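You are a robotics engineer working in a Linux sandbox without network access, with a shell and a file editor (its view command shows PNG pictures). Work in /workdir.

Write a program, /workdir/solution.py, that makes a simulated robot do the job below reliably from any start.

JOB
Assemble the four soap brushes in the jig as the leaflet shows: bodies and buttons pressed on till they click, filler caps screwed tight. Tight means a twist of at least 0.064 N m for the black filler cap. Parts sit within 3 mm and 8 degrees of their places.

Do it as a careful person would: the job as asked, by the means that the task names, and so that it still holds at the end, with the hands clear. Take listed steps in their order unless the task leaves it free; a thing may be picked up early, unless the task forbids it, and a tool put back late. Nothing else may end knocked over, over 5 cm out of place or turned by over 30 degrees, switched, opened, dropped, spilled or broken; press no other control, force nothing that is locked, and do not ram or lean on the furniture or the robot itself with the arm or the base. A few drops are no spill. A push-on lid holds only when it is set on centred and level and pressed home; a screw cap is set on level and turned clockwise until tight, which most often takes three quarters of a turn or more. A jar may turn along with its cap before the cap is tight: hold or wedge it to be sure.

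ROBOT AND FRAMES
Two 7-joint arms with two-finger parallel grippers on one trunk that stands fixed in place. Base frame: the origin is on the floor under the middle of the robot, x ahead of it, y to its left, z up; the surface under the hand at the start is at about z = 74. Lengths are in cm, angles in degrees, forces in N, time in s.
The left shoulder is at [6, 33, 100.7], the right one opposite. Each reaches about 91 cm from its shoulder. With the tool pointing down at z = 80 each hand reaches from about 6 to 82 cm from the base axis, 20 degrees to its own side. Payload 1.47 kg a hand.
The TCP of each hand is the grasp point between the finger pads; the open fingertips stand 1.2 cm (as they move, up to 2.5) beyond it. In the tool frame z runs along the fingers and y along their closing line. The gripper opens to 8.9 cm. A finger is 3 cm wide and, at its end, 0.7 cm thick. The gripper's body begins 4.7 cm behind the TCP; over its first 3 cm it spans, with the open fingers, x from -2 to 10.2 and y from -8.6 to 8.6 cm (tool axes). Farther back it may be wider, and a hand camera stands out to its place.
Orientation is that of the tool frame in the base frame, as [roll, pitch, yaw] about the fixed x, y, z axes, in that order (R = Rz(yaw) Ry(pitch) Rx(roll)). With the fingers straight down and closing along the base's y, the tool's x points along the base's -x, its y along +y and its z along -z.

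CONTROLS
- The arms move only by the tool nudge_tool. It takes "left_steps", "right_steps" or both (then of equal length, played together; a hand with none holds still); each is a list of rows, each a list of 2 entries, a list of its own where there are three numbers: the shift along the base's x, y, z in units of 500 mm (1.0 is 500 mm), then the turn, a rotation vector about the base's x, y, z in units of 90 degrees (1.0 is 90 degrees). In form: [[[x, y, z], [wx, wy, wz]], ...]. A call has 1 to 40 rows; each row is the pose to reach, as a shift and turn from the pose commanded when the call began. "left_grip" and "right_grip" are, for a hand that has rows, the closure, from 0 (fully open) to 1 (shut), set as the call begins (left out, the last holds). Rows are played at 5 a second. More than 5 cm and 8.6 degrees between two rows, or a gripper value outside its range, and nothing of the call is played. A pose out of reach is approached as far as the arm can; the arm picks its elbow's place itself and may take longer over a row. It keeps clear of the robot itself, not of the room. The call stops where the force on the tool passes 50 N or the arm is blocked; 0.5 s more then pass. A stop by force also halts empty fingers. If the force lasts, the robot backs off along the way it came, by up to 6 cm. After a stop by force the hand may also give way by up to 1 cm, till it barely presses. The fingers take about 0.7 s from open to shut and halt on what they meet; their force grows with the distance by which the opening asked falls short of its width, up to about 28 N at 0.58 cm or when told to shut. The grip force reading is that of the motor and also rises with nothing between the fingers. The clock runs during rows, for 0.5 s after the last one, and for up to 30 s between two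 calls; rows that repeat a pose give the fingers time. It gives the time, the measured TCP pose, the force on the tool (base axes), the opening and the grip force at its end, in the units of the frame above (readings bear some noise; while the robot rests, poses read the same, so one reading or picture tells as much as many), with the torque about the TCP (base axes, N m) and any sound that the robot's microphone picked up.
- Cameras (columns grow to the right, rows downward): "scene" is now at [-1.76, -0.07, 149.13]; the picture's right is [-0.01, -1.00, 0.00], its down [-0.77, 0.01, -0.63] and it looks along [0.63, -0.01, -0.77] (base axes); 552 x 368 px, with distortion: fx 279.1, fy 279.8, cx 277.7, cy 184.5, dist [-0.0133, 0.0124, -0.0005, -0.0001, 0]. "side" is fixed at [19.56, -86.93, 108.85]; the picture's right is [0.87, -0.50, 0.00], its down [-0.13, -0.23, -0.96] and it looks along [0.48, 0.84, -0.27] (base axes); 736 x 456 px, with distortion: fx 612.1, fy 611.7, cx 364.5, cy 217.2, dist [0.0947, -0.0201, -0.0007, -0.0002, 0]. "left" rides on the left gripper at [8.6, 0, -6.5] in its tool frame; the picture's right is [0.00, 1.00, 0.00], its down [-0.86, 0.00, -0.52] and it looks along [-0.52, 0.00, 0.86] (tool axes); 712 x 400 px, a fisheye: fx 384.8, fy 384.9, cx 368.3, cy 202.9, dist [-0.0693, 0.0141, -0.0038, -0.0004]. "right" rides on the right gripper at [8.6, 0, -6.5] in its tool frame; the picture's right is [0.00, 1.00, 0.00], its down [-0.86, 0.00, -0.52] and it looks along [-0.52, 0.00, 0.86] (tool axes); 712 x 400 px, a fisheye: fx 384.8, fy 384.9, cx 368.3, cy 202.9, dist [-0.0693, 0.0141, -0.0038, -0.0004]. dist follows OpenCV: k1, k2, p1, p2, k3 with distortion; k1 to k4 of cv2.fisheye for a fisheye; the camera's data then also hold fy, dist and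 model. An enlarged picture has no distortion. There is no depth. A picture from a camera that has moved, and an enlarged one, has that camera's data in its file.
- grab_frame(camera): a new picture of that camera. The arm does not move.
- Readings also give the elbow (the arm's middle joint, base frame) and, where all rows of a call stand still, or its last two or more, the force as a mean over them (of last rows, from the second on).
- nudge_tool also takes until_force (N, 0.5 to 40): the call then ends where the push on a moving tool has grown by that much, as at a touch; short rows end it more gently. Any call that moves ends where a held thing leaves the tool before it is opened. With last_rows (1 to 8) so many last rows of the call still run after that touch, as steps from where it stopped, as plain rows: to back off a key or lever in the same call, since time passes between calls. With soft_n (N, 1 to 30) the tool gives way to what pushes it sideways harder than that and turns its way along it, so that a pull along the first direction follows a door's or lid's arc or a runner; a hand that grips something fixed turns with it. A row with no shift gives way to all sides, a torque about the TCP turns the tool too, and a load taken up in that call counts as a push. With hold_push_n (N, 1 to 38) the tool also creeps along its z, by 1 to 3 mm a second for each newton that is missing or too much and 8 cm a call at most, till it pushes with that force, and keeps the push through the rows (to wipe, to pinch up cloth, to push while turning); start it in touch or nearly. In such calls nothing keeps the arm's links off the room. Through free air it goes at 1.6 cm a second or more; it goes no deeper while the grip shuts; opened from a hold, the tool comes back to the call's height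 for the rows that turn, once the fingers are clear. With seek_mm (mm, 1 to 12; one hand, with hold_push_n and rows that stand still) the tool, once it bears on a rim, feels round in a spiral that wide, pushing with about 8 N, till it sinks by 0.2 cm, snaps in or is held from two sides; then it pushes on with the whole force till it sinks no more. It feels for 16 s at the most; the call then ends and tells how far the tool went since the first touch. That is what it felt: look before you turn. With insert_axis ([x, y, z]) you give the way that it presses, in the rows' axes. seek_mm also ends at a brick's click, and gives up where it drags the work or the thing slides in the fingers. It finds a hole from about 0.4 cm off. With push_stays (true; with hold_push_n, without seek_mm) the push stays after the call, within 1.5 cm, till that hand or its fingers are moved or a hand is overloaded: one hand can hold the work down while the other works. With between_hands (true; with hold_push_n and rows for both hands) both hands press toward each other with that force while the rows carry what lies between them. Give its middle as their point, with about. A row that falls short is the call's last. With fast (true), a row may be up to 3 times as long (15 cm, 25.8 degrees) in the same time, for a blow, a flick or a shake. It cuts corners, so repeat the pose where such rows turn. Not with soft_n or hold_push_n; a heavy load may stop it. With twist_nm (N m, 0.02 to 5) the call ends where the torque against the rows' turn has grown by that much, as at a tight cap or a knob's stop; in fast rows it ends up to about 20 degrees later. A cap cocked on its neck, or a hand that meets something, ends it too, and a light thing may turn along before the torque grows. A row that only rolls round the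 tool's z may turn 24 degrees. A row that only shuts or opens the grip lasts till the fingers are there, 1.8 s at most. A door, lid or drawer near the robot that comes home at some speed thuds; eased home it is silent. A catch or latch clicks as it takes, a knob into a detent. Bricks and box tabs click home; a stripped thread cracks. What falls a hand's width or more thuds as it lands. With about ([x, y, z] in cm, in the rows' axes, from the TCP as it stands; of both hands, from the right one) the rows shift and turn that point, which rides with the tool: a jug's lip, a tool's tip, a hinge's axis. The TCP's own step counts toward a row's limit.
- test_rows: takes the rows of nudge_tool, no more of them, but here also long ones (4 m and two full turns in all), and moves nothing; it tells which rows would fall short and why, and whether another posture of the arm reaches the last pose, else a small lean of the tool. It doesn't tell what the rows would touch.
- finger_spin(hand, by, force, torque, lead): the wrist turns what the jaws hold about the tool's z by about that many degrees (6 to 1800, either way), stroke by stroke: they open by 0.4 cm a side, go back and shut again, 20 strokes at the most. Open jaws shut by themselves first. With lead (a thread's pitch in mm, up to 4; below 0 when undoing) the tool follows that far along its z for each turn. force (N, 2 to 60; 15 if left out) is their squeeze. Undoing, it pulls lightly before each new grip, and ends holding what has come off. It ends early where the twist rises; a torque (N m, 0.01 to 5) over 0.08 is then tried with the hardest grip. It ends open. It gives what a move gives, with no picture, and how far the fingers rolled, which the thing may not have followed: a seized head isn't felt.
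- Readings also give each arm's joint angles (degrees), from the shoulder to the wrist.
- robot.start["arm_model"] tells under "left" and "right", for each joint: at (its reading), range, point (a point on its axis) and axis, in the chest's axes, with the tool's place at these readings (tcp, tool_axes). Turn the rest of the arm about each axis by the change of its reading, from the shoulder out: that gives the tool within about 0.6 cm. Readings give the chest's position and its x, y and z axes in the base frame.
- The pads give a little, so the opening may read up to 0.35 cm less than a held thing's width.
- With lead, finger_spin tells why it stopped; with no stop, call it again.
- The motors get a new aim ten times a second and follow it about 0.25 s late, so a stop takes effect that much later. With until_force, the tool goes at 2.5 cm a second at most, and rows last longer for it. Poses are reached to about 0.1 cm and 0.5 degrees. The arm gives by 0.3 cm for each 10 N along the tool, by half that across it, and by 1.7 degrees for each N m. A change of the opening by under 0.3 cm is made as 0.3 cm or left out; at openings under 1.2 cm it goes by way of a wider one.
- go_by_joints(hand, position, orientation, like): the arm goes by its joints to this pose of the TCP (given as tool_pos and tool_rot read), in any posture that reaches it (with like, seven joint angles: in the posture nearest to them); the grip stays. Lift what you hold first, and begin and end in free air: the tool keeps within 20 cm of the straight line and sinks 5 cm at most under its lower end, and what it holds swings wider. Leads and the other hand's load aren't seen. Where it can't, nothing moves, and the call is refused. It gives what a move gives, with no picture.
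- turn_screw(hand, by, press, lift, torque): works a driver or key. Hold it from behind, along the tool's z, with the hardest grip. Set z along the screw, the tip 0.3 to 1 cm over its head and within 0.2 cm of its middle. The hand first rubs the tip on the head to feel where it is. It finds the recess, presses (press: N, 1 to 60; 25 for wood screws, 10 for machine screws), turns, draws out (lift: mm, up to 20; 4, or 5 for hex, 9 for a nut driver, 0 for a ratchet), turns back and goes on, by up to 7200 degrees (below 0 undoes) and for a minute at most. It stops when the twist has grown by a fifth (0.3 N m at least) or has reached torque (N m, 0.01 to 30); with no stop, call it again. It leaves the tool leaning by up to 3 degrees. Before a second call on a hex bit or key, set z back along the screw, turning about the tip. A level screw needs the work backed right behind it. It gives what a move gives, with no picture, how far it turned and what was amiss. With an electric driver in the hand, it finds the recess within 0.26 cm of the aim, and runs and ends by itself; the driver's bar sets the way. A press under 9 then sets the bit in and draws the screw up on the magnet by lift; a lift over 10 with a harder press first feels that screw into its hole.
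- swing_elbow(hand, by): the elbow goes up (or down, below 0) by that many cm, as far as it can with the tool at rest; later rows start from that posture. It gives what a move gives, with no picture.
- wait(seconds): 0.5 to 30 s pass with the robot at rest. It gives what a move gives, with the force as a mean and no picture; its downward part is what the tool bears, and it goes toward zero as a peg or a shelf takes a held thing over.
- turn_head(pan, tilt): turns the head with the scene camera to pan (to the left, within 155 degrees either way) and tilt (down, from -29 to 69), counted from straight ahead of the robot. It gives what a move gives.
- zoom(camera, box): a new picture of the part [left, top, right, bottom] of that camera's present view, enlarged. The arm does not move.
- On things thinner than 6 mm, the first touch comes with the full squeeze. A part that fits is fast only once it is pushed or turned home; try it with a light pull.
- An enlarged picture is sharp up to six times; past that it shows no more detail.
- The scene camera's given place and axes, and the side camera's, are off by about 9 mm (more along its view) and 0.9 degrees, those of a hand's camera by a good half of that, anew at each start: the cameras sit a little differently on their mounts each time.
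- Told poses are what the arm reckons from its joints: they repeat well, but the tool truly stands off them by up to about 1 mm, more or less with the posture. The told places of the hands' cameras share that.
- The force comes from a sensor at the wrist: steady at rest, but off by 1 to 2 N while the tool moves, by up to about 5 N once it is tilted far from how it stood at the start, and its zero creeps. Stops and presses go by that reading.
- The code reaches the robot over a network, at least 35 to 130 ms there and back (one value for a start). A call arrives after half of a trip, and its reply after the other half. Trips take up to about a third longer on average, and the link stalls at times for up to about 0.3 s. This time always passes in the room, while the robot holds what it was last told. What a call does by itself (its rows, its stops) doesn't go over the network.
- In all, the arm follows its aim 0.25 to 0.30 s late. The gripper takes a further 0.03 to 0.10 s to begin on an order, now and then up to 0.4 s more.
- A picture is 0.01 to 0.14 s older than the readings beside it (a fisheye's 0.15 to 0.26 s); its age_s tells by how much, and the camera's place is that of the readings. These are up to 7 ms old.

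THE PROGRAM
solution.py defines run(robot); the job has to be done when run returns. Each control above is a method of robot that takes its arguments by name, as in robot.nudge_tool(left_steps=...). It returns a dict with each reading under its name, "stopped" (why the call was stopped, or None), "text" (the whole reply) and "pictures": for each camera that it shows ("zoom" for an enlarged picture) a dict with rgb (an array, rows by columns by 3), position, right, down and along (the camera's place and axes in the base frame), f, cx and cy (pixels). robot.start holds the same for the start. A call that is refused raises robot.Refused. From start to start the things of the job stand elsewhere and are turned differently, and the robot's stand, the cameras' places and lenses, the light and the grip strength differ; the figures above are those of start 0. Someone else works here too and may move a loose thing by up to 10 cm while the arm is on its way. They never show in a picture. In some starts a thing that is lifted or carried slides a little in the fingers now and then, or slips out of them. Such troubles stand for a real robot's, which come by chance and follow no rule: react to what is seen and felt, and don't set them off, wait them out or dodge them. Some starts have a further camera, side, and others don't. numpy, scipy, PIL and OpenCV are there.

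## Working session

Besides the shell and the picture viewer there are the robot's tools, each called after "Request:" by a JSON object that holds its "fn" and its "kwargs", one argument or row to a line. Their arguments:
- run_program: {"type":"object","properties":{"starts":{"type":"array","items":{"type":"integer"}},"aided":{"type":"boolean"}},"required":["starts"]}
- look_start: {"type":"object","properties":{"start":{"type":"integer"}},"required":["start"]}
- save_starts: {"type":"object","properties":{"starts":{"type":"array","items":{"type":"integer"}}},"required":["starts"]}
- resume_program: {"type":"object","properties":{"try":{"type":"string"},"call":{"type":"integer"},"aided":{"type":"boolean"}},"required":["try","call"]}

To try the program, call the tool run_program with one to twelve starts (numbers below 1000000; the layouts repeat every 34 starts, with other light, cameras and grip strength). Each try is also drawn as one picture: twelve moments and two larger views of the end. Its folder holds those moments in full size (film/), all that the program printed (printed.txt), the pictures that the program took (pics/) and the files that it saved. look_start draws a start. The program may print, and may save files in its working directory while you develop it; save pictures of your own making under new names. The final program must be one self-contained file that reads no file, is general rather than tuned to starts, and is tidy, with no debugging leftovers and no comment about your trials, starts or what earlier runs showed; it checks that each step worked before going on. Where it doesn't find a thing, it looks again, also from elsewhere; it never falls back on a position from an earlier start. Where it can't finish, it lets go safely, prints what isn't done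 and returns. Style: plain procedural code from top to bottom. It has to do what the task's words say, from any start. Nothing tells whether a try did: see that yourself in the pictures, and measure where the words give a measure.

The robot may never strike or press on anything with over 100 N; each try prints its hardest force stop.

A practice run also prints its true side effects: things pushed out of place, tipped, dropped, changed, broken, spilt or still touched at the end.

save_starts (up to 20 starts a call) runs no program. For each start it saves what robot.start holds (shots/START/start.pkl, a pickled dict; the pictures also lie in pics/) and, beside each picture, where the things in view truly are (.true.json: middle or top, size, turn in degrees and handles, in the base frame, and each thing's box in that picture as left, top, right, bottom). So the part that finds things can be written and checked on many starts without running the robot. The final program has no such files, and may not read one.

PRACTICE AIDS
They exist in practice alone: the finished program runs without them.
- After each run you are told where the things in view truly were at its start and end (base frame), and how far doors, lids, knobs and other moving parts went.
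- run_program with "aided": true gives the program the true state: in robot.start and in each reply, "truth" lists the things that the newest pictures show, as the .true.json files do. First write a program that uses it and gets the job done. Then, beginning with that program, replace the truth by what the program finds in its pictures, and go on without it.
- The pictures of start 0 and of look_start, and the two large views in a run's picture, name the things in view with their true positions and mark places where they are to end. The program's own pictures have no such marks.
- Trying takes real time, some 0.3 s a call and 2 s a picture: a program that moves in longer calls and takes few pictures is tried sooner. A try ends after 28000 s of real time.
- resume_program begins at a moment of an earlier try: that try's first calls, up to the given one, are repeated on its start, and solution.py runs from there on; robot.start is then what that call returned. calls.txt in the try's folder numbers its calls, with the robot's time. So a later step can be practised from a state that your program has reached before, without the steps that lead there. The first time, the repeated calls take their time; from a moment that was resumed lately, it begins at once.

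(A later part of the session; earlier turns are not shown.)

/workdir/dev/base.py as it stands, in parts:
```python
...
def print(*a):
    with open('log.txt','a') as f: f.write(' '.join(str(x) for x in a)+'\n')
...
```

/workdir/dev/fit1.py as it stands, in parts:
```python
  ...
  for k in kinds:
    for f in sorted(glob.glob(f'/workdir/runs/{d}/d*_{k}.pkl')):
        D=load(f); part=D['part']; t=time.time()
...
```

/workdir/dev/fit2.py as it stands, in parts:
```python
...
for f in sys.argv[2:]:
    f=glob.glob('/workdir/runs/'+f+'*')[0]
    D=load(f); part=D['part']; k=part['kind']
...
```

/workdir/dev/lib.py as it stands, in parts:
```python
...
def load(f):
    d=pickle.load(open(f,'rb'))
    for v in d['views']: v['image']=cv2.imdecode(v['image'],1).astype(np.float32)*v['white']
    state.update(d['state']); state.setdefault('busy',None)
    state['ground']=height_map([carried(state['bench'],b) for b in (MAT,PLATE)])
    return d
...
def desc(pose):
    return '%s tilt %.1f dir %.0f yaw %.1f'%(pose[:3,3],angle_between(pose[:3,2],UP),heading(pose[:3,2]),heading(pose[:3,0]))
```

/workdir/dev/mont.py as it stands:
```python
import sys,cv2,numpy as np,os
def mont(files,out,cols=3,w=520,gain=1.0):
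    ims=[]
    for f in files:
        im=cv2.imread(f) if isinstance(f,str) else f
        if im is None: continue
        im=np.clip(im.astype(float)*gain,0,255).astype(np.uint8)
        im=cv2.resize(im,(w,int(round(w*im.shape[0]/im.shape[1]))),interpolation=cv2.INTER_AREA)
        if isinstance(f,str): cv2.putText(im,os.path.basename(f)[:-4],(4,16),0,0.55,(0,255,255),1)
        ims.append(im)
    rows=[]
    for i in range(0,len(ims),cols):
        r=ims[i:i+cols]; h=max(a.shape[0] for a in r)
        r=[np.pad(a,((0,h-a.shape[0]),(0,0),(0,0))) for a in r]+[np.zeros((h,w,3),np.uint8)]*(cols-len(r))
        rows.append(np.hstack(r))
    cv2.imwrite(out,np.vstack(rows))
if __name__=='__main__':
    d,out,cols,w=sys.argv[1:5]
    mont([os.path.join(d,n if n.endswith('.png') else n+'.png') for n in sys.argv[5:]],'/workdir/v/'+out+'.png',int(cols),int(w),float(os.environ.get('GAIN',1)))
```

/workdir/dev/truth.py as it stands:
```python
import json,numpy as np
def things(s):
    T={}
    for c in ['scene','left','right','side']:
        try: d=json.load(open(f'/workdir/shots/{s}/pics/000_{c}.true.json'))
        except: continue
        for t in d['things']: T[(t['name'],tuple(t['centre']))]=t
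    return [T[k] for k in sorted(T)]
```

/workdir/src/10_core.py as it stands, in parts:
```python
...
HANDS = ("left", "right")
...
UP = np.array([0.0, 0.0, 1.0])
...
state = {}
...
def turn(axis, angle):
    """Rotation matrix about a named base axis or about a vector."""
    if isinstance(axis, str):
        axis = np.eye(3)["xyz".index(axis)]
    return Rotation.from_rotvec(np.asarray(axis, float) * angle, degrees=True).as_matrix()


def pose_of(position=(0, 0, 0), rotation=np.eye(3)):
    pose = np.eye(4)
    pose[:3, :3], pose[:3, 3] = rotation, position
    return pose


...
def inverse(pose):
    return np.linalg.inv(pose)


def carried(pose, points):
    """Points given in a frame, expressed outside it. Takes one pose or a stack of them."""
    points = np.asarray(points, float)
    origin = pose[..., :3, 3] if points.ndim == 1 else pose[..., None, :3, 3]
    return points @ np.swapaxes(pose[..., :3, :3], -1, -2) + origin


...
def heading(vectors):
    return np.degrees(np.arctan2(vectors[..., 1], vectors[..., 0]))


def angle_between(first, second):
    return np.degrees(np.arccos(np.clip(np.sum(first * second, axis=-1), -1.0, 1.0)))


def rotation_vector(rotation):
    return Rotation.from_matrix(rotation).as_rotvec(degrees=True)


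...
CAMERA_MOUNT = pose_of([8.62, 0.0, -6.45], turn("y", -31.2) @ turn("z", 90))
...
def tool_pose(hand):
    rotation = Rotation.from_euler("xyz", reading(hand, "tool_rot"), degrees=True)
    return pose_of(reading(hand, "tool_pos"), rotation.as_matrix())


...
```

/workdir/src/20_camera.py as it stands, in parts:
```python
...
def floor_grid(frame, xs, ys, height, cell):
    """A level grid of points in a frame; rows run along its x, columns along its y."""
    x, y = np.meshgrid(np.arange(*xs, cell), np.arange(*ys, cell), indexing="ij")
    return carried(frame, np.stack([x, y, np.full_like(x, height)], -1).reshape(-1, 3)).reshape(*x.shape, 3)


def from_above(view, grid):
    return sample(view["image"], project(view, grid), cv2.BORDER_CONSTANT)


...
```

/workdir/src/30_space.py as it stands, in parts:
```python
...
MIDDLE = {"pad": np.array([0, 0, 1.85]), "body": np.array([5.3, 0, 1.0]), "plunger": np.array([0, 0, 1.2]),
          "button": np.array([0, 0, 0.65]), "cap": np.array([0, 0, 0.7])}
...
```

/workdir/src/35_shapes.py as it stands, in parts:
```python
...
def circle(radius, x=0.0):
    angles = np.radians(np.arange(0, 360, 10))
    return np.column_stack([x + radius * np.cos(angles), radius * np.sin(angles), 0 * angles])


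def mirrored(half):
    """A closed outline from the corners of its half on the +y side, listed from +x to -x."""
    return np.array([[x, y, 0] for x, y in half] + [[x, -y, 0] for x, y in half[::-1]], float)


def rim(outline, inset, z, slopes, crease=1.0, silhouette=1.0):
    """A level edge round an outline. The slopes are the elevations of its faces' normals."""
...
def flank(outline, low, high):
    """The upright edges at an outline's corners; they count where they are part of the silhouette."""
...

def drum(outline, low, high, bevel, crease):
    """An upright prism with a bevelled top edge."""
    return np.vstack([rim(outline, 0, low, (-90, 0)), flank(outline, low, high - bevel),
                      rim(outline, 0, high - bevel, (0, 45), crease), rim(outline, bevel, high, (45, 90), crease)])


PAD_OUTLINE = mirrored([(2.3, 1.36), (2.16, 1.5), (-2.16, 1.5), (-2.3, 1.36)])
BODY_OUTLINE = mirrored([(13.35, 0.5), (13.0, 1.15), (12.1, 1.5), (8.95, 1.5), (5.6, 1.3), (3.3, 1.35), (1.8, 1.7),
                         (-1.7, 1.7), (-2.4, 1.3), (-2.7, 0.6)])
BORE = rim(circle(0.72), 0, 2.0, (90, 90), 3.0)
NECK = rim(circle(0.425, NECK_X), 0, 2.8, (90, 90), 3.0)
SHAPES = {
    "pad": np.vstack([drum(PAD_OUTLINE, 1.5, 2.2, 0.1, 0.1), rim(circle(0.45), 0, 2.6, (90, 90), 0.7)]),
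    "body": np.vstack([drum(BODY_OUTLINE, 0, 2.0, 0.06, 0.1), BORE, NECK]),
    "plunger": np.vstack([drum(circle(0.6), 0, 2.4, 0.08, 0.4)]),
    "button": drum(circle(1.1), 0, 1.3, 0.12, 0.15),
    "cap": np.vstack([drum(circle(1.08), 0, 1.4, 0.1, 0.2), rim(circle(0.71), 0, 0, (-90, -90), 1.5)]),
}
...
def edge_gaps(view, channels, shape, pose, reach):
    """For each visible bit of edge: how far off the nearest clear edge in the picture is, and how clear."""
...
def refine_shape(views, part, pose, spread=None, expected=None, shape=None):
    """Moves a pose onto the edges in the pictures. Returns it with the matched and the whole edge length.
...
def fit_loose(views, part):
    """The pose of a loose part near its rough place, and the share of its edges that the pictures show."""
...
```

View /workdir/v/a.png

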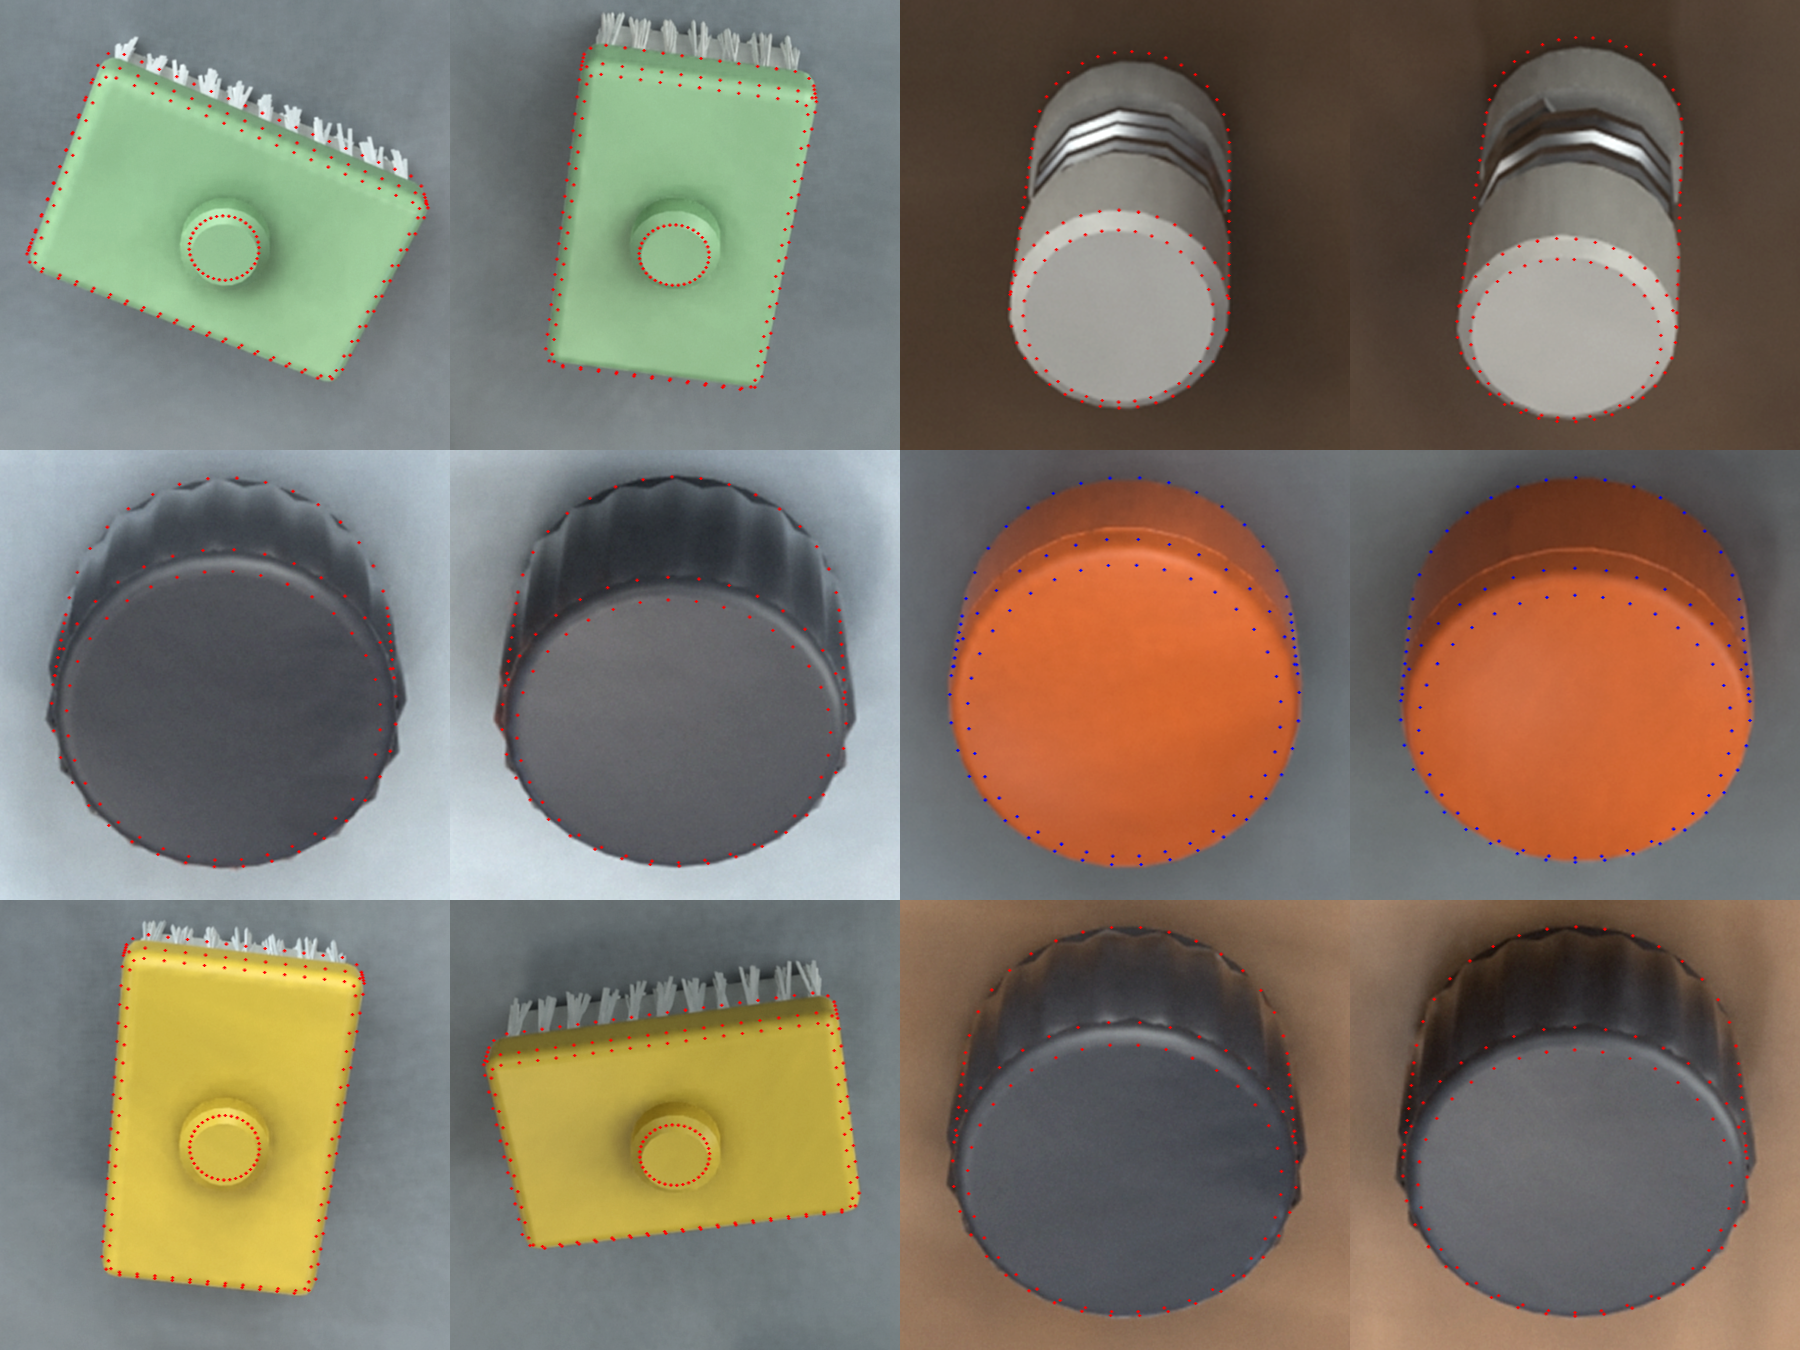

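```bash
cd /workdir && python - <<'EOF'
s=open('src/35_shapes.py').read()
a=s.index('def drum'); b=s.index('PAD_OUTLINE =')
s=s[:a]+'''def drum(outline, low, high, bevels, crease):
    """An upright prism with a bevel at its lower and at its upper edge."""
    foot, top = bevels
    return np.vstack([rim(outline, foot, low, (-90, -45), crease), rim(outline, 0, low + foot, (-45, 0), 0),
                      flank(outline, low + foot, high - top),
                      rim(outline, 0, high - top, (0, 45), crease), rim(outline, top, high, (45, 90), crease)])


'''+s[b:]
s=s.replace('2.2, 0.1, 0.1)','2.2, (0.1, 0.1), 0.1)').replace('2.0, 0.06, 0.1)','2.0, (0.06, 0.06), 0.1)').replace('2.4, 0.08, 0.4)','2.4, (0.08, 0.08), 0.4)').replace('1.3, 0.12, 0.15)','1.3, (0.02, 0.06), 0.15)').replace('1.4, 0.1, 0.2)','1.4, (0.02, 0.1), 0.2)')
open('src/35_shapes.py','w').write(s)
EOF
cat > dev/tune.py <<'EOF'
from lib import *
from scipy.optimize import minimize
k=sys.argv[1]
B={'pad':(lambda p: np.vstack([drum(mirrored([(p[0],p[1]-p[2]),(p[0]-p[2],p[1]),(p[2]-p[0],p[1]),(-p[0],p[1]-p[2])]),p[3],p[4],(p[5],p[5]),0.02),rim(circle(p[6]),0,2.6,(90,90),0.7)]),[2.3,1.5,.12,1.55,2.2,.1,.45]),
 'plunger':(lambda p: drum(circle(p[0]),0,p[3],(p[1],p[2]),0.4),[.6,.08,.07,2.4]),
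 'button':(lambda p: drum(circle(p[0]),0,p[3],(p[1],p[2]),0.1),[1.1,.02,.06,1.3]),
 'cap':(lambda p: np.vstack([drum(circle(p[0]),0,p[3],(p[1],p[2]),0.2),rim(circle(p[4]),0,0,(-90,-90),1.5)]),[1.08,.02,.08,1.4,.71])}
build,p0=B[k]; data=[]
_f=features; cache={}
def features(v,p,c):
    if id(v) not in cache: cache[id(v)]=_f(v,p,c)
    return cache[id(v)]
for d in ('011_start0','011_start3'):
    for f in sorted(glob.glob(f'/workdir/runs/{d}/d*_{k}.pkl')):
        D=load(f); pose,q=fit_loose(D['views'],D['part']); t=angle_between(pose[:3,2],UP)
        if q<0.6 or 8<t<172: continue
        m=carried(pose,MIDDLE[k]); R=turn('z',heading(pose[:3,0]))
        if k=='cap' and t>90: R=R@turn('x',180)
        data.append((D,pose_of(m-R@MIDDLE[k],R)))
def ev(p,show=False):
    sh=build(p); tot=0
    for D,e in data:
        pose,a,b=refine_shape(D['views'],D['part'],e,(3,3,3,.01,.01,60),shape=sh)
        n=dn=0
        for v in D['views']:
            _,_,w,off,cl=edge_gaps(v,features(v,None,None),sh,pose,0.06); n+=np.sum(w*cl*np.exp(-(off/0.025)**2)); dn+=w.sum()
        tot+=n/dn
        if show:
            p2,a,b=refine_shape(D['views'],D['part'],pose,shape=sh); print('  ',pose[:3,3],'%.2f'%(n/dn),'| free',desc(p2),'%.2f'%(a/b))
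    return -tot/len(data)
p=np.array(p0,float); best=ev(p)
for step in (0.04,0.02,0.01):
    for rep in range(3):
        imp=False
        for i in range(len(p)):
            for sg in (1,-1):
                q=p.copy(); q[i]+=sg*step
                if q[i]<0: continue
                v=ev(q)
                if v<best-1e-4: best,p,imp=v,q,True; break
        if not imp: break
print(k,np.round(p,3).tolist(),best); ev(p,True)
EOF
(python dev/tune.py pad; python dev/tune.py plunger) > /tmp/t1.txt 2>&1 &
(python dev/tune.py cap; python dev/tune.py button) > /tmp/t2.txt 2>&1; wait; cat /tmp/t1.txt /tmp/t2.txt
cd dev; python - <<'EOF'
from lib import *
ims=[]
for f in ('011_start0/d019','011_start0/d020'):
    D=load(glob.glob('/workdir/runs/'+f+'*')[0]); pose,q=fit_loose(D['views'],D['part'])
    e=pose_of(pose[:3,3],turn('z',heading(pose[:3,0])))
    pose,a,b=refine_shape(D['views'],D['part'],e,(3,3,3,.01,.01,60),shape=np.vstack([BORE,NECK])); print(desc(pose),a/b)
    for v in D['views']:
        g=floor_grid(pose,(-3.5,14.5),(-2.2,2.2),2.0,0.01); im=np.uint8(np.clip(from_above(v,g)[...,::-1]*1.1,0,255)).transpose(1,0,2).copy()
        for x in range(-3,15): cv2.line(im,(int((x+3.5)*100),0),(int((x+3.5)*100),12),(255,255,255),1); cv2.putText(im,str(x),(int((x+3.5)*100)+2,24),0,.4,(255,255,255),1)
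        for p in BODY_OUTLINE: cv2.circle(im,(int((p[0]+3.5)*100),int((p[1]+2.2)*100)),2,(0,0,255),-1)
        cv2.circle(im,(350,220),72,(0,0,255),1)
        ims.append(im)
mont(ims,'/workdir/v/a.png',1,1800)
EOF
```

```text
Traceback (most recent call last):
  File "/workdir/dev/tune.py", line 31, in <module>
    p=np.array(p0,float); best=ev(p)
                               ~~^^^
  File "/workdir/dev/tune.py", line 26, in ev
    _,_,w,off,cl=edge_gaps(v,features(v,None,None),sh,pose,0.06); n+=np.sum(w*cl*np.exp(-(off/0.025)**2)); dn+=w.sum()
                             ~~~~~~~~^^^^^^^^^^^^^
  File "/workdir/dev/tune.py", line 11, in features
    if id(v) not in cache: cache[id(v)]=_f(v,p,c)
                                        ~~^^^^^^^
  File "/workdir/src/35_shapes.py", line 82, in features
    logs = np.log(blur(view["image"], max(0.012 * magnification(view, point), 0.8)) + 10)
                                                  ~~~~~~~~~~~~~^^^^^^^^^^^^^
  File "/workdir/src/35_shapes.py", line 77, in magnification
    return view["focal"][0] / ((points - view["pose"][:3, 3]) @ view["pose"][:3, 2])
                                ~~~~~~~^~~~~~~~~~~~~~~~~~~~~
TypeError: unsupported operand type(s) for -: 'NoneType' and 'float'
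Traceback (most recent call last):
  File "/workdir/dev/tune.py", line 31, in <module>
    p=np.array(p0,float); best=ev(p)
                               ~~^^^
  File "/workdir/dev/tune.py", line 26, in ev
    _,_,w,off,cl=edge_gaps(v,features(v,None,None),sh,pose,0.06); n+=np.sum(w*cl*np.exp(-(off/0.025)**2)); dn+=w.sum()
                             ~~~~~~~~^^^^^^^^^^^^^
  File "/workdir/dev/tune.py", line 11, in features
    if id(v) not in cache: cache[id(v)]=_f(v,p,c)
                                        ~~^^^^^^^
  File "/workdir/src/35_shapes.py", line 82, in features
    logs = np.log(blur(view["image"], max(0.012 * magnification(view, point), 0.8)) + 10)
                                                  ~~~~~~~~~~~~~^^^^^^^^^^^^^
  File "/workdir/src/35_shapes.py", line 77, in magnification
    return view["focal"][0] / ((points - view["pose"][:3, 3]) @ view["pose"][:3, 2])
                                ~~~~~~~^~~~~~~~~~~~~~~~~~~~~
TypeError: unsupported operand type(s) for -: 'NoneType' and 'float'
Traceback (most recent call last):
  File "/workdir/dev/tune.py", line 31, in <module>
    p=np.array(p0,float); best=ev(p)
                               ~~^^^
  File "/workdir/dev/tune.py", line 26, in ev
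    _,_,w,off,cl=edge_gaps(v,features(v,None,None),sh,pose,0.06); n+=np.sum(w*cl*np.exp(-(off/0.025)**2)); dn+=w.sum()
                             ~~~~~~~~^^^^^^^^^^^^^
  File "/workdir/dev/tune.py", line 11, in features
    if id(v) not in cache: cache[id(v)]=_f(v,p,c)
                                        ~~^^^^^^^
  File "/workdir/src/35_shapes.py", line 82, in features
    logs = np.log(blur(view["image"], max(0.012 * magnification(view, point), 0.8)) + 10)
                                                  ~~~~~~~~~~~~~^^^^^^^^^^^^^
  File "/workdir/src/35_shapes.py", line 77, in magnification
    return view["focal"][0] / ((points - view["pose"][:3, 3]) @ view["pose"][:3, 2])
                                ~~~~~~~^~~~~~~~~~~~~~~~~~~~~
TypeError: unsupported operand type(s) for -: 'NoneType' and 'float'
Traceback (most recent call last):
  File "/workdir/dev/tune.py", line 31, in <module>
    p=np.array(p0,float); best=ev(p)
                               ~~^^^
  File "/workdir/dev/tune.py", line 26, in ev
    _,_,w,off,cl=edge_gaps(v,features(v,None,None),sh,pose,0.06); n+=np.sum(w*cl*np.exp(-(off/0.025)**2)); dn+=w.sum()
                             ~~~~~~~~^^^^^^^^^^^^^
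  File "/workdir/dev/tune.py", line 11, in features
    if id(v) not in cache: cache[id(v)]=_f(v,p,c)
                                        ~~^^^^^^^
  File "/workdir/src/35_shapes.py", line 82, in features
    logs = np.log(blur(view["image"], max(0.012 * magnification(view, point), 0.8)) + 10)
                                                  ~~~~~~~~~~~~~^^^^^^^^^^^^^
  File "/workdir/src/35_shapes.py", line 77, in magnification
    return view["focal"][0] / ((points - view["pose"][:3, 3]) @ view["pose"][:3, 2])
                                ~~~~~~~^~~~~~~~~~~~~~~~~~~~~
TypeError: unsupported operand type(s) for -: 'NoneType' and 'float'
[61.05 24.54 74.82] tilt 0.0 dir -160 yaw 0.2 0.689383740132133
[61.69 31.37 74.9 ] tilt 0.0 dir -2 yaw -178.1 0.6380959207811183
```

View /workdir/v/a.png

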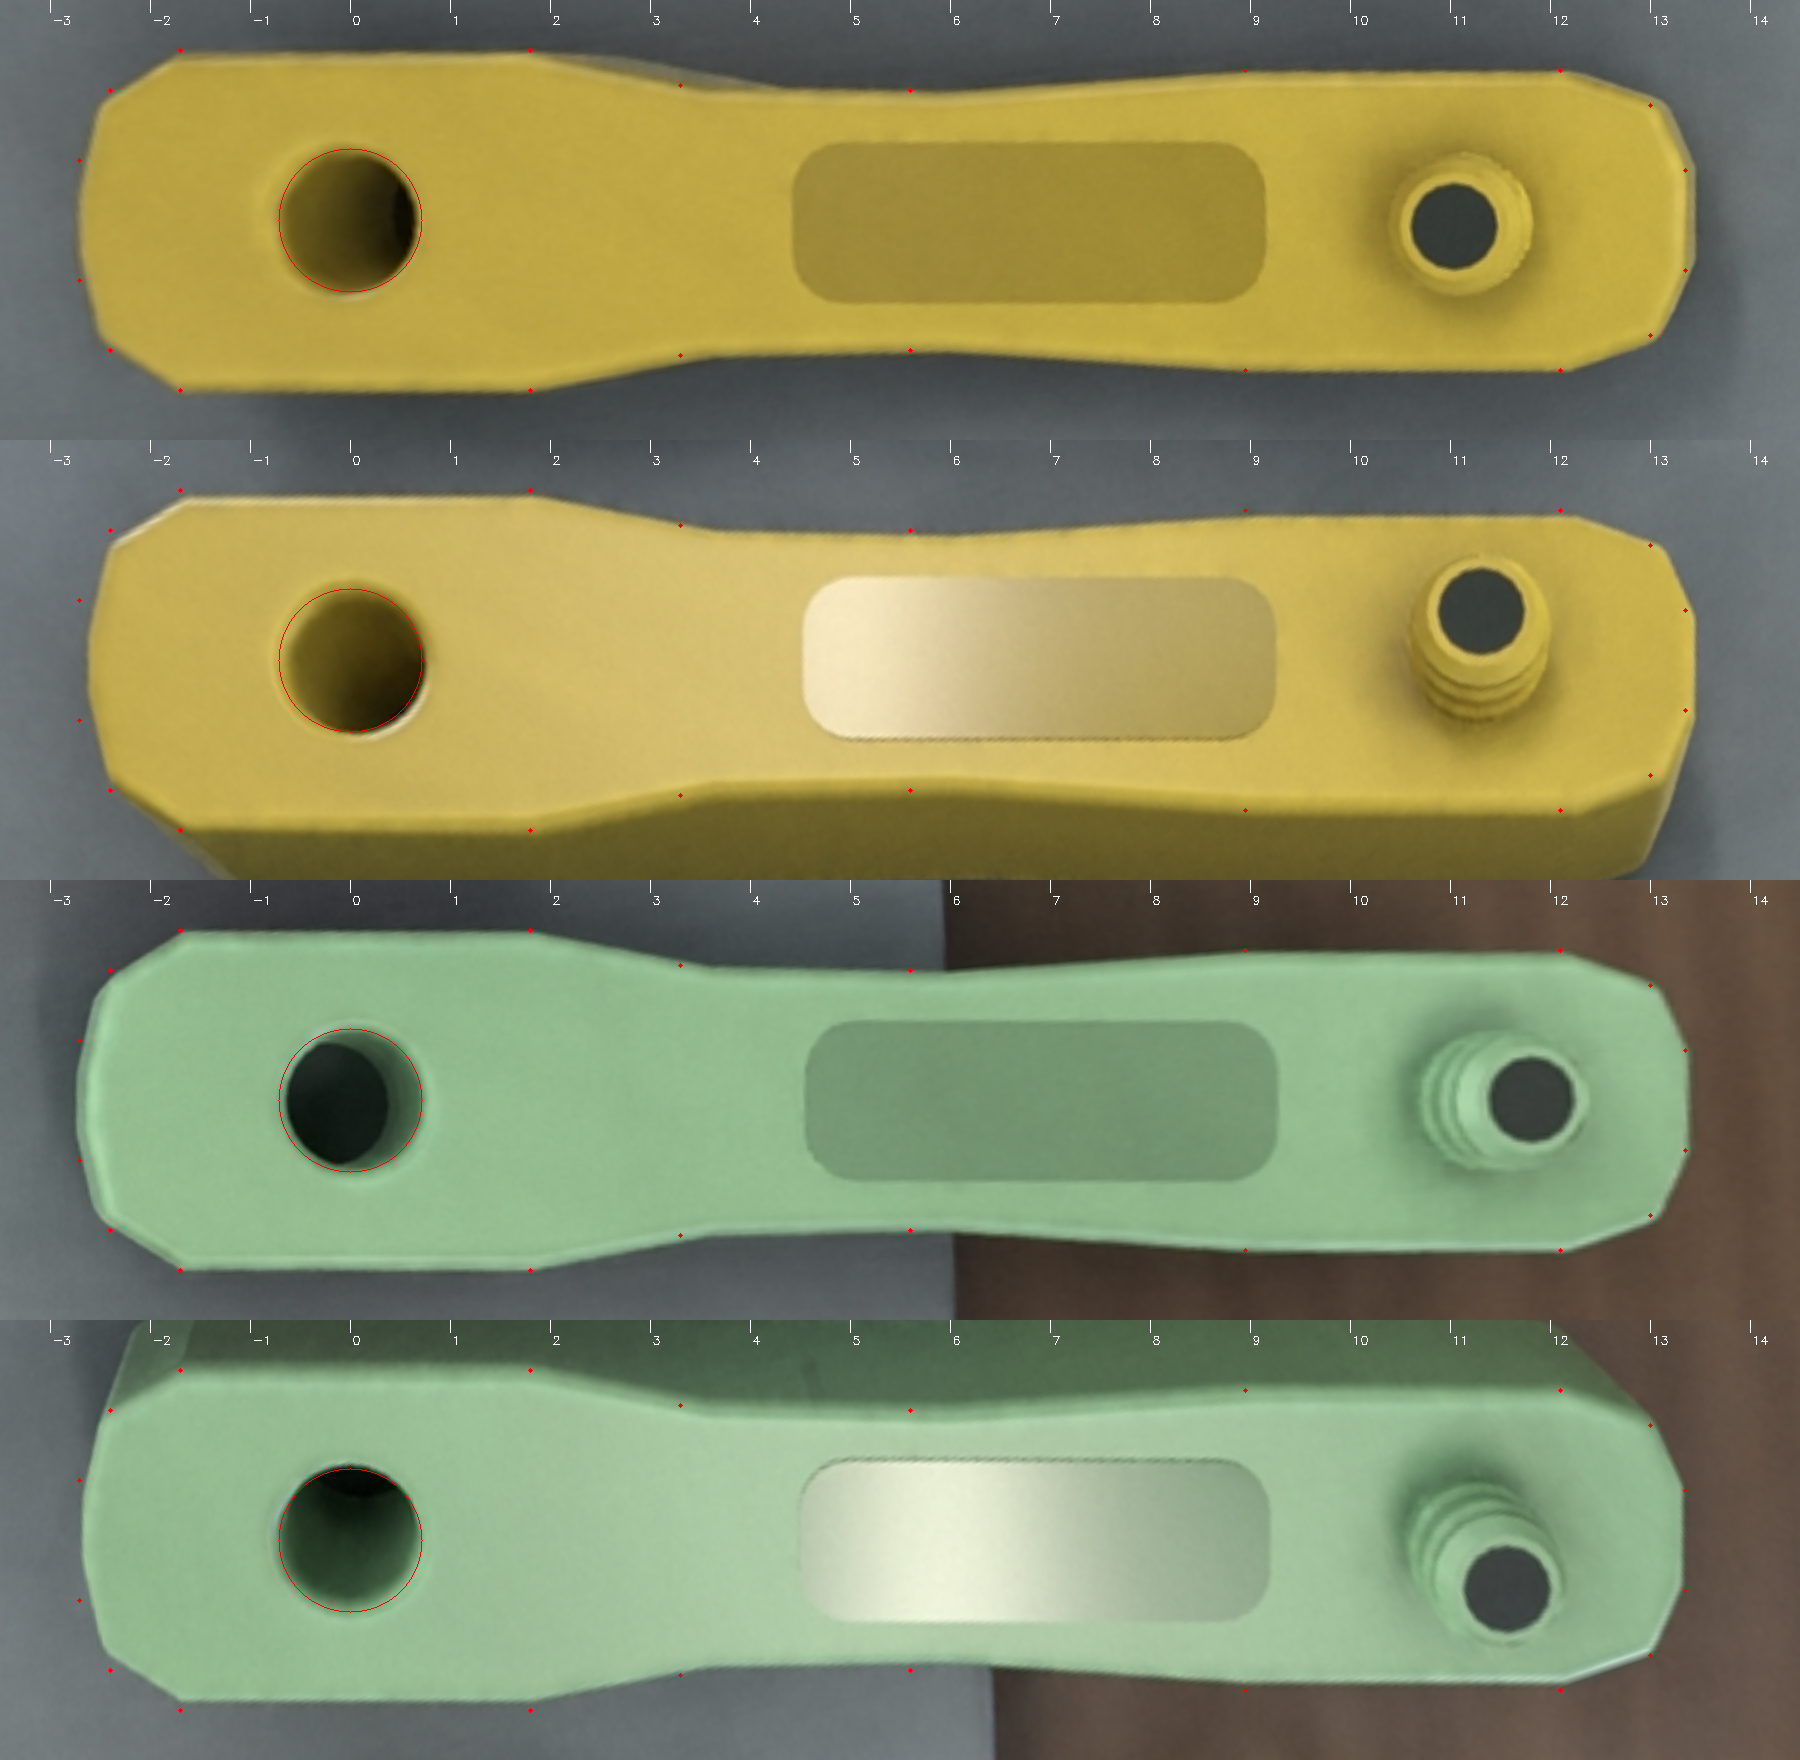

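```bash
cd /workdir && python - <<'EOF'
s=open('src/35_shapes.py').read()
a=s.index('BODY_OUTLINE ='); b=s.index('BORE =')
s=s[:a]+'''BODY_OUTLINE = mirrored([(13.4, 0.45), (13.1, 1.15), (12.2, 1.5), (9.0, 1.5), (6.0, 1.3), (3.6, 1.35), (1.85, 1.7),
                         (-1.7, 1.7), (-2.45, 1.2), (-2.7, 0.3)])
WINDOW = mirrored([(9.25, 0.45), (8.9, 0.8), (4.85, 0.8), (4.5, 0.45)])
'''+s[b:]
open('src/35_shapes.py','w').write(s)
t=open('dev/tune.py').read()
t=t.replace("""    if id(v) not in cache: cache[id(v)]=_f(v,p,c)
    return cache[id(v)]""","""    if 'feat' not in v: v['feat']=_f(v,p,c)
    return v['feat']""").replace("build,p0=B[k]","""B['body']=(lambda p: np.vstack([drum(BODY_OUTLINE,0,p[0],(p[1],p[2]),0.05),rim(circle(p[3]),0,p[4],(90,90),1.0),rim(circle(p[5],p[7]),0,p[6],(90,90),2.0),rim(WINDOW,0,2.0,(90,90),0.5)]),[2.0,.06,.06,.7,1.95,.425,2.8,11.2])
build,p0=B[k]""").replace('q<0.6','q<0.55')
open('dev/tune.py','w').write(t)
EOF
(python dev/tune.py pad; python dev/tune.py plunger;  python dev/tune.py button) > /tmp/t1.txt 2>&1 &
(python dev/tune.py cap; python dev/tune.py body) > /tmp/t2.txt 2>&1; wait; cat /tmp/t1.txt /tmp/t2.txt
```

```text
Traceback (most recent call last):
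  File "/workdir/dev/tune.py", line 32, in <module>
    p=np.array(p0,float); best=ev(p)
                               ~~^^^
  File "/workdir/dev/tune.py", line 27, in ev
    _,_,w,off,cl=edge_gaps(v,features(v,None,None),sh,pose,0.06); n+=np.sum(w*cl*np.exp(-(off/0.025)**2)); dn+=w.sum()
                             ~~~~~~~~^^^^^^^^^^^^^
  File "/workdir/dev/tune.py", line 12, in features
    if 'feat' not in v: v['feat']=_f(v,p,c)
                                  ~~^^^^^^^
  File "/workdir/src/35_shapes.py", line 83, in features
    logs = np.log(blur(view["image"], max(0.012 * magnification(view, point), 0.8)) + 10)
                                                  ~~~~~~~~~~~~~^^^^^^^^^^^^^
  File "/workdir/src/35_shapes.py", line 78, in magnification
    return view["focal"][0] / ((points - view["pose"][:3, 3]) @ view["pose"][:3, 2])
                                ~~~~~~~^~~~~~~~~~~~~~~~~~~~~
TypeError: unsupported operand type(s) for -: 'NoneType' and 'float'
Traceback (most recent call last):
  File "/workdir/dev/tune.py", line 32, in <module>
    p=np.array(p0,float); best=ev(p)
                               ~~^^^
  File "/workdir/dev/tune.py", line 27, in ev
    _,_,w,off,cl=edge_gaps(v,features(v,None,None),sh,pose,0.06); n+=np.sum(w*cl*np.exp(-(off/0.025)**2)); dn+=w.sum()
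                             ~~~~~~~~^^^^^^^^^^^^^
  File "/workdir/dev/tune.py", line 12, in features
    if 'feat' not in v: v['feat']=_f(v,p,c)
                                  ~~^^^^^^^
  File "/workdir/src/35_shapes.py", line 83, in features
    logs = np.log(blur(view["image"], max(0.012 * magnification(view, point), 0.8)) + 10)
                                                  ~~~~~~~~~~~~~^^^^^^^^^^^^^
  File "/workdir/src/35_shapes.py", line 78, in magnification
    return view["focal"][0] / ((points - view["pose"][:3, 3]) @ view["pose"][:3, 2])
                                ~~~~~~~^~~~~~~~~~~~~~~~~~~~~
TypeError: unsupported operand type(s) for -: 'NoneType' and 'float'
Traceback (most recent call last):
  File "/workdir/dev/tune.py", line 32, in <module>
    p=np.array(p0,float); best=ev(p)
                               ~~^^^
  File "/workdir/dev/tune.py", line 27, in ev
    _,_,w,off,cl=edge_gaps(v,features(v,None,None),sh,pose,0.06); n+=np.sum(w*cl*np.exp(-(off/0.025)**2)); dn+=w.sum()
                             ~~~~~~~~^^^^^^^^^^^^^
  File "/workdir/dev/tune.py", line 12, in features
    if 'feat' not in v: v['feat']=_f(v,p,c)
                                  ~~^^^^^^^
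  File "/workdir/src/35_shapes.py", line 83, in features
    logs = np.log(blur(view["image"], max(0.012 * magnification(view, point), 0.8)) + 10)
                                                  ~~~~~~~~~~~~~^^^^^^^^^^^^^
  File "/workdir/src/35_shapes.py", line 78, in magnification
    return view["focal"][0] / ((points - view["pose"][:3, 3]) @ view["pose"][:3, 2])
                                ~~~~~~~^~~~~~~~~~~~~~~~~~~~~
TypeError: unsupported operand type(s) for -: 'NoneType' and 'float'
Traceback (most recent call last):
  File "/workdir/dev/tune.py", line 32, in <module>
    p=np.array(p0,float); best=ev(p)
                               ~~^^^
  File "/workdir/dev/tune.py", line 27, in ev
    _,_,w,off,cl=edge_gaps(v,features(v,None,None),sh,pose,0.06); n+=np.sum(w*cl*np.exp(-(off/0.025)**2)); dn+=w.sum()
                             ~~~~~~~~^^^^^^^^^^^^^
  File "/workdir/dev/tune.py", line 12, in features
    if 'feat' not in v: v['feat']=_f(v,p,c)
                                  ~~^^^^^^^
  File "/workdir/src/35_shapes.py", line 83, in features
    logs = np.log(blur(view["image"], max(0.012 * magnification(view, point), 0.8)) + 10)
                                                  ~~~~~~~~~~~~~^^^^^^^^^^^^^
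  File "/workdir/src/35_shapes.py", line 78, in magnification
    return view["focal"][0] / ((points - view["pose"][:3, 3]) @ view["pose"][:3, 2])
                                ~~~~~~~^~~~~~~~~~~~~~~~~~~~~
TypeError: unsupported operand type(s) for -: 'NoneType' and 'float'
Traceback (most recent call last):
  File "/workdir/dev/tune.py", line 32, in <module>
    p=np.array(p0,float); best=ev(p)
                               ~~^^^
  File "/workdir/dev/tune.py", line 27, in ev
    _,_,w,off,cl=edge_gaps(v,features(v,None,None),sh,pose,0.06); n+=np.sum(w*cl*np.exp(-(off/0.025)**2)); dn+=w.sum()
                             ~~~~~~~~^^^^^^^^^^^^^
  File "/workdir/dev/tune.py", line 12, in features
    if 'feat' not in v: v['feat']=_f(v,p,c)
                                  ~~^^^^^^^
  File "/workdir/src/35_shapes.py", line 83, in features
    logs = np.log(blur(view["image"], max(0.012 * magnification(view, point), 0.8)) + 10)
                                                  ~~~~~~~~~~~~~^^^^^^^^^^^^^
  File "/workdir/src/35_shapes.py", line 78, in magnification
    return view["focal"][0] / ((points - view["pose"][:3, 3]) @ view["pose"][:3, 2])
                                ~~~~~~~^~~~~~~~~~~~~~~~~~~~~
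TypeError: unsupported operand type(s) for -: 'NoneType' and 'float'
```

```bash
cd /workdir && sed -i "s/^for d in ('011_start0'/import lib; lib.features=features\nfor d in ('011_start0'/" dev/tune.py
(python dev/tune.py pad; python dev/tune.py plunger;  python dev/tune.py button) > /tmp/t1.txt 2>&1 &
(python dev/tune.py cap; python dev/tune.py body) > /tmp/t2.txt 2>&1; wait; tail -n 30 /tmp/t1.txt /tmp/t2.txt | cut -c1-200
```

```text
==> /tmp/t1.txt <==
pad [2.29, 1.5, 0.12, 1.53, 2.17, 0.1, 0.4] -0.7020221226894072
   [ 73.74 -34.07  74.96] 0.59 | free [ 73.76 -34.02  74.95] tilt 1.8 dir -122 yaw 65.7 0.72
   [ 73.48 -25.76  74.86] 0.66 | free [ 73.47 -25.77  74.85] tilt 0.2 dir 59 yaw -0.0 0.82
   [ 78.01 -19.09  74.87] 0.74 | free [ 78.01 -19.08  74.87] tilt 0.2 dir -65 yaw 145.2 0.80
   [ 77.5  -15.61  74.83] 0.83 | free [ 77.48 -15.62  74.83] tilt 0.7 dir 23 yaw 93.0 0.89
   [87.88 -4.89 73.91] 0.69 | free [87.84 -4.85 73.93] tilt 1.9 dir -57 yaw 44.4 0.86
plunger [0.6, 0.13, 0.08, 2.37] -0.7008428033333375
   [ 51.11 -38.71  74.13] 0.82 | free [ 51.11 -38.71  74.13] tilt 0.2 dir 149 yaw 3.9 0.89
   [ 45.1  -34.04  74.11] 0.82 | free [ 45.11 -34.04  74.11] tilt 0.1 dir 155 yaw 13.0 0.90
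   [ 67.43 -25.33  74.88] 0.68 | free [ 67.42 -25.34  74.88] tilt 0.3 dir 33 yaw 4.1 0.83
   [58.06 -0.02 74.04] 0.58 | free [58.07 -0.01 74.04] tilt 0.3 dir -153 yaw -3.8 0.80
   [50.7   1.   74.03] 0.61 | free [50.69  1.   74.03] tilt 0.1 dir 7 yaw 40.4 0.74
button [1.1, 0.07, 0.02, 1.26] -0.7440271452106665
   [ 69.21 -46.5   73.95] 0.80 | free [ 69.22 -46.5   73.95] tilt 1.2 dir -153 yaw 153.1 0.93
   [ 63.71 -30.54  74.89] 0.86 | free [ 63.72 -30.53  74.88] tilt 0.5 dir -145 yaw 150.8 0.95
   [ 63.4  -22.26  74.85] 0.79 | free [ 63.4  -22.25  74.85] tilt 0.4 dir -42 yaw -151.9 0.92
   [ 53.47 -20.96  73.99] 0.79 | free [ 53.47 -20.96  73.99] tilt 0.7 dir -134 yaw 165.3 0.90
   [ 56.18 -27.41  74.05] 0.69 | free [ 56.15 -27.41  74.05] tilt 2.4 dir 4 yaw 4.9 0.88
   [ 58.3  -12.83  73.89] 0.56 | free [ 58.28 -12.79  73.89] tilt 4.6 dir -56 yaw 142.8 0.81
   [ 68.93 -12.03  74.8 ] 0.73 | free [ 68.91 -12.03  74.8 ] tilt 1.5 dir -0 yaw 89.9 0.90
   [67.84 -5.01 74.81] 0.74 | free [67.82 -5.01 74.81] tilt 1.8 dir 14 yaw 55.1 0.91

==> /tmp/t2.txt <==
cap [1.08, 0.02, 0.02, 1.38, 0.71] -0.6181318611209493
   [ 58.36 -46.16  75.5 ] 0.75 | free [ 58.36 -46.16  75.49] tilt 179.2 dir -151 yaw 58.8 0.86
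   [ 55.54 -32.73  75.02] 0.59 | free [ 55.49 -32.71  75.02] tilt 2.8 dir -27 yaw 40.5 0.76
   [ 45.61 -24.16  74.06] 0.70 | free [ 45.61 -24.14  74.07] tilt 1.0 dir -82 yaw -34.9 0.84
   [ 58.02 -19.95  74.98] 0.63 | free [ 58.04 -19.94  74.98] tilt 1.5 dir -147 yaw 2.9 0.79
   [ 69.72 -31.41  74.  ] 0.57 | free [ 69.73 -31.4   74.  ] tilt 1.0 dir -133 yaw -21.7 0.77
   [62.88 -6.3  74.88] 0.47 | free [62.84 -6.31 74.89] tilt 2.9 dir 4 yaw 27.8 0.74
body [1.96, 0.1, 0.06, 0.68, 2.02, 0.385, 2.8, 11.16] -0.6263616920234487
   [61.08 18.55 74.96] 0.75 | free [61.08 18.55 74.96] tilt 0.1 dir -14 yaw 0.1 0.84
   [61.07 24.56 74.9 ] 0.74 | free [61.07 24.57 74.91] tilt 0.6 dir -92 yaw 0.2 0.85
   [61.67 31.38 74.89] 0.61 | free [61.67 31.41 74.91] tilt 1.3 dir -84 yaw -178.1 0.76
   [61.07 36.54 74.85] 0.58 | free [61.07 36.56 74.87] tilt 0.8 dir -86 yaw 0.2 0.73
   [65.9  33.72 75.06] 0.64 | free [65.89 33.75 75.04] tilt 1.3 dir -89 yaw 0.3 0.79
   [65.94 39.68 75.13] 0.65 | free [65.93 39.71 75.11] tilt 1.2 dir -88 yaw 0.3 0.80
   [65.85 51.76 74.94] 0.41 | free [65.86 51.69 74.95] tilt 2.1 dir 88 yaw 0.2 0.56
```

```bash
cd /workdir && python - <<'EOF'
import sys; sys.path.insert(0,'dev')
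from lib import *
for s in (0,3,5,7):
    st=pickle.load(open(f'shots/{s}/start.pkl','rb'))
    for h in HANDS:
        p=st['pictures'][h]; state['reply']=st
        axes=np.array([p['right'],p['down'],p['along']],float).T
        told=pose_of(p['position'],Rotation.from_matrix(axes).as_matrix())
        m=inverse(tool_pose(h))@told
        print(s,h,np.round(m[:3,3],3).tolist(),rotation_vector(m[:3,:3]@CAMERA_MOUNT[:3,:3].T),p['position'],p['right'],st[h+'_tool_pos'],st[h+'_tool_rot'])
print([k for k in st], [k for k in p])
EOF
sed -n 20,60p runs/011_start0/calls.txt | cut -c1-160; tail -5 runs/011_start0/log.txt | cut -c1-300
```

```text
0 left [8.55, 0.0, -6.38] [ 0.03  0.14 -0.01] [ 30.36   4.1  116.18] [-0.  1. -0.] [38.91, 4.1, 109.8] [-180.0, 0.0, -180.0]
0 right [8.64, 0.005, -6.45] [ 0.01  0.07 -0.  ] [ 33.68 -30.53 110.68] [-0.  1. -0.] [42.32, -30.52, 104.23] [-180.0, 0.0, -179.9]
3 left [8.631, 0.055, -6.365] [ 0.07  0.03 -0.15] [ 34.98  15.44 112.86] [-0.  1. -0.] [43.6, 15.4, 106.48] [180.0, -0.1, -179.9]
3 right [8.63, -0.0, -6.46] [ 0.06  0.03 -0.15] [ 26.6  -60.43 114.23] [-0.  1. -0.] [35.23, -60.43, 107.77] [180.0, 0.0, 180.0]
5 left [8.6, -0.09, -6.37] [-0.04  0.04 -0.09] [ 36.68   9.59 108.28] [-0.  1.  0.] [45.28, 9.68, 101.91] [-180.0, 0.0, 180.0]
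5 right [8.619, 0.014, -6.465] [-0.09  0.08 -0.05] [ 30.82 -24.14 111.56] [-0.  1. -0.] [39.45, -24.15, 105.11] [-179.9, 0.1, -179.9]
7 left [8.73, 0.031, -6.35] [0.04 0.09 0.  ] [ 27.31  15.35 115.44] [0. 1. 0.] [36.04, 15.33, 109.09] [179.9, 0.0, -180.0]
7 right [8.598, -0.005, -6.45] [0.02 0.07 0.06] [ 34.16 -17.82 114.07] [-0.  1. -0.] [42.78, -17.8, 107.65] [180.0, 0.2, -179.9]
['stopped', 'text', 'clock', 'left_tool_pos', 'left_tool_rot', 'left_contact_force', 'left_ft_torque', 'left_width', 'left_finger_force', 'left_joint angles', 'left_elbow', 'right_tool_pos', 'right_tool_rot', 'right_contact_force', 'right_ft_torque', 'right_width', 'right_finger_force', 'right_joint angles', 'right_elbow', 'chest position', 'chest axes', 'head pan, tilt', 'pictures', 'arm_model'] ['position', 'right', 'down', 'along', 'f', 'cx', 'cy', 'fy', 'dist', 'model', 'age_s', 'rgb']
20 28.5 s wait
21 28.5 s grab_frame
22 29.6 s wait
23 29.6 s grab_frame
24 30.7 s wait
25 33.2 s nudge_tool
26 33.3 s grab_frame
27 34.3 s wait
28 34.4 s grab_frame
29 35.4 s wait
30 35.5 s grab_frame
31 36.5 s wait
32 36.6 s grab_frame
33 37.6 s wait
34 40.0 s nudge_tool
35 40.0 s grab_frame
36 41.1 s wait
37 41.1 s grab_frame
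38 42.2 s wait
39 42.2 s grab_frame
40 43.3 s wait
41 43.3 s grab_frame
42 44.3 s wait
43 47.1 s nudge_tool
44 47.2 s grab_frame
45 48.2 s wait
46 48.3 s grab_frame
47 49.3 s wait
48 49.4 s grab_frame
49 50.4 s wait
50 50.5 s grab_frame
51 51.5 s wait
52 53.9 s nudge_tool
53 53.9 s grab_frame
54 55.0 s wait
55 55.0 s grab_frame
56 56.1 s wait
57 56.1 s grab_frame
58 57.1 s wait
59 57.3 s grab_frame
60 58.3 s wait
 252.8 body pink left [65.9  36.6  75.88] 1 None [-147.   -42.2  126.    79.2   33.9   75.6  -18.7]
 260.5 body pink left [65.9  36.6  75.88] 1 None [-145.8  -48.8  115.4   80.9   44.1   77.6   46.7]
 294.1 right hand would fall short: row 2 (row 2: the arm is stretched; short by 37.8 cm and 0.0 degrees; no clear posture reaches the last pose from here)
 298.7 right hand would fall short: row 2 (row 2: the arm is stretched; short by 38.0 cm and 0.0 degrees; no clear posture reaches the last pose from here)
 302.1 right hand would fall short: row 2 (row 2: the arm is stretched; short by 19.1 cm and 0.0 degrees; no clear posture reaches the last pose from here)
```

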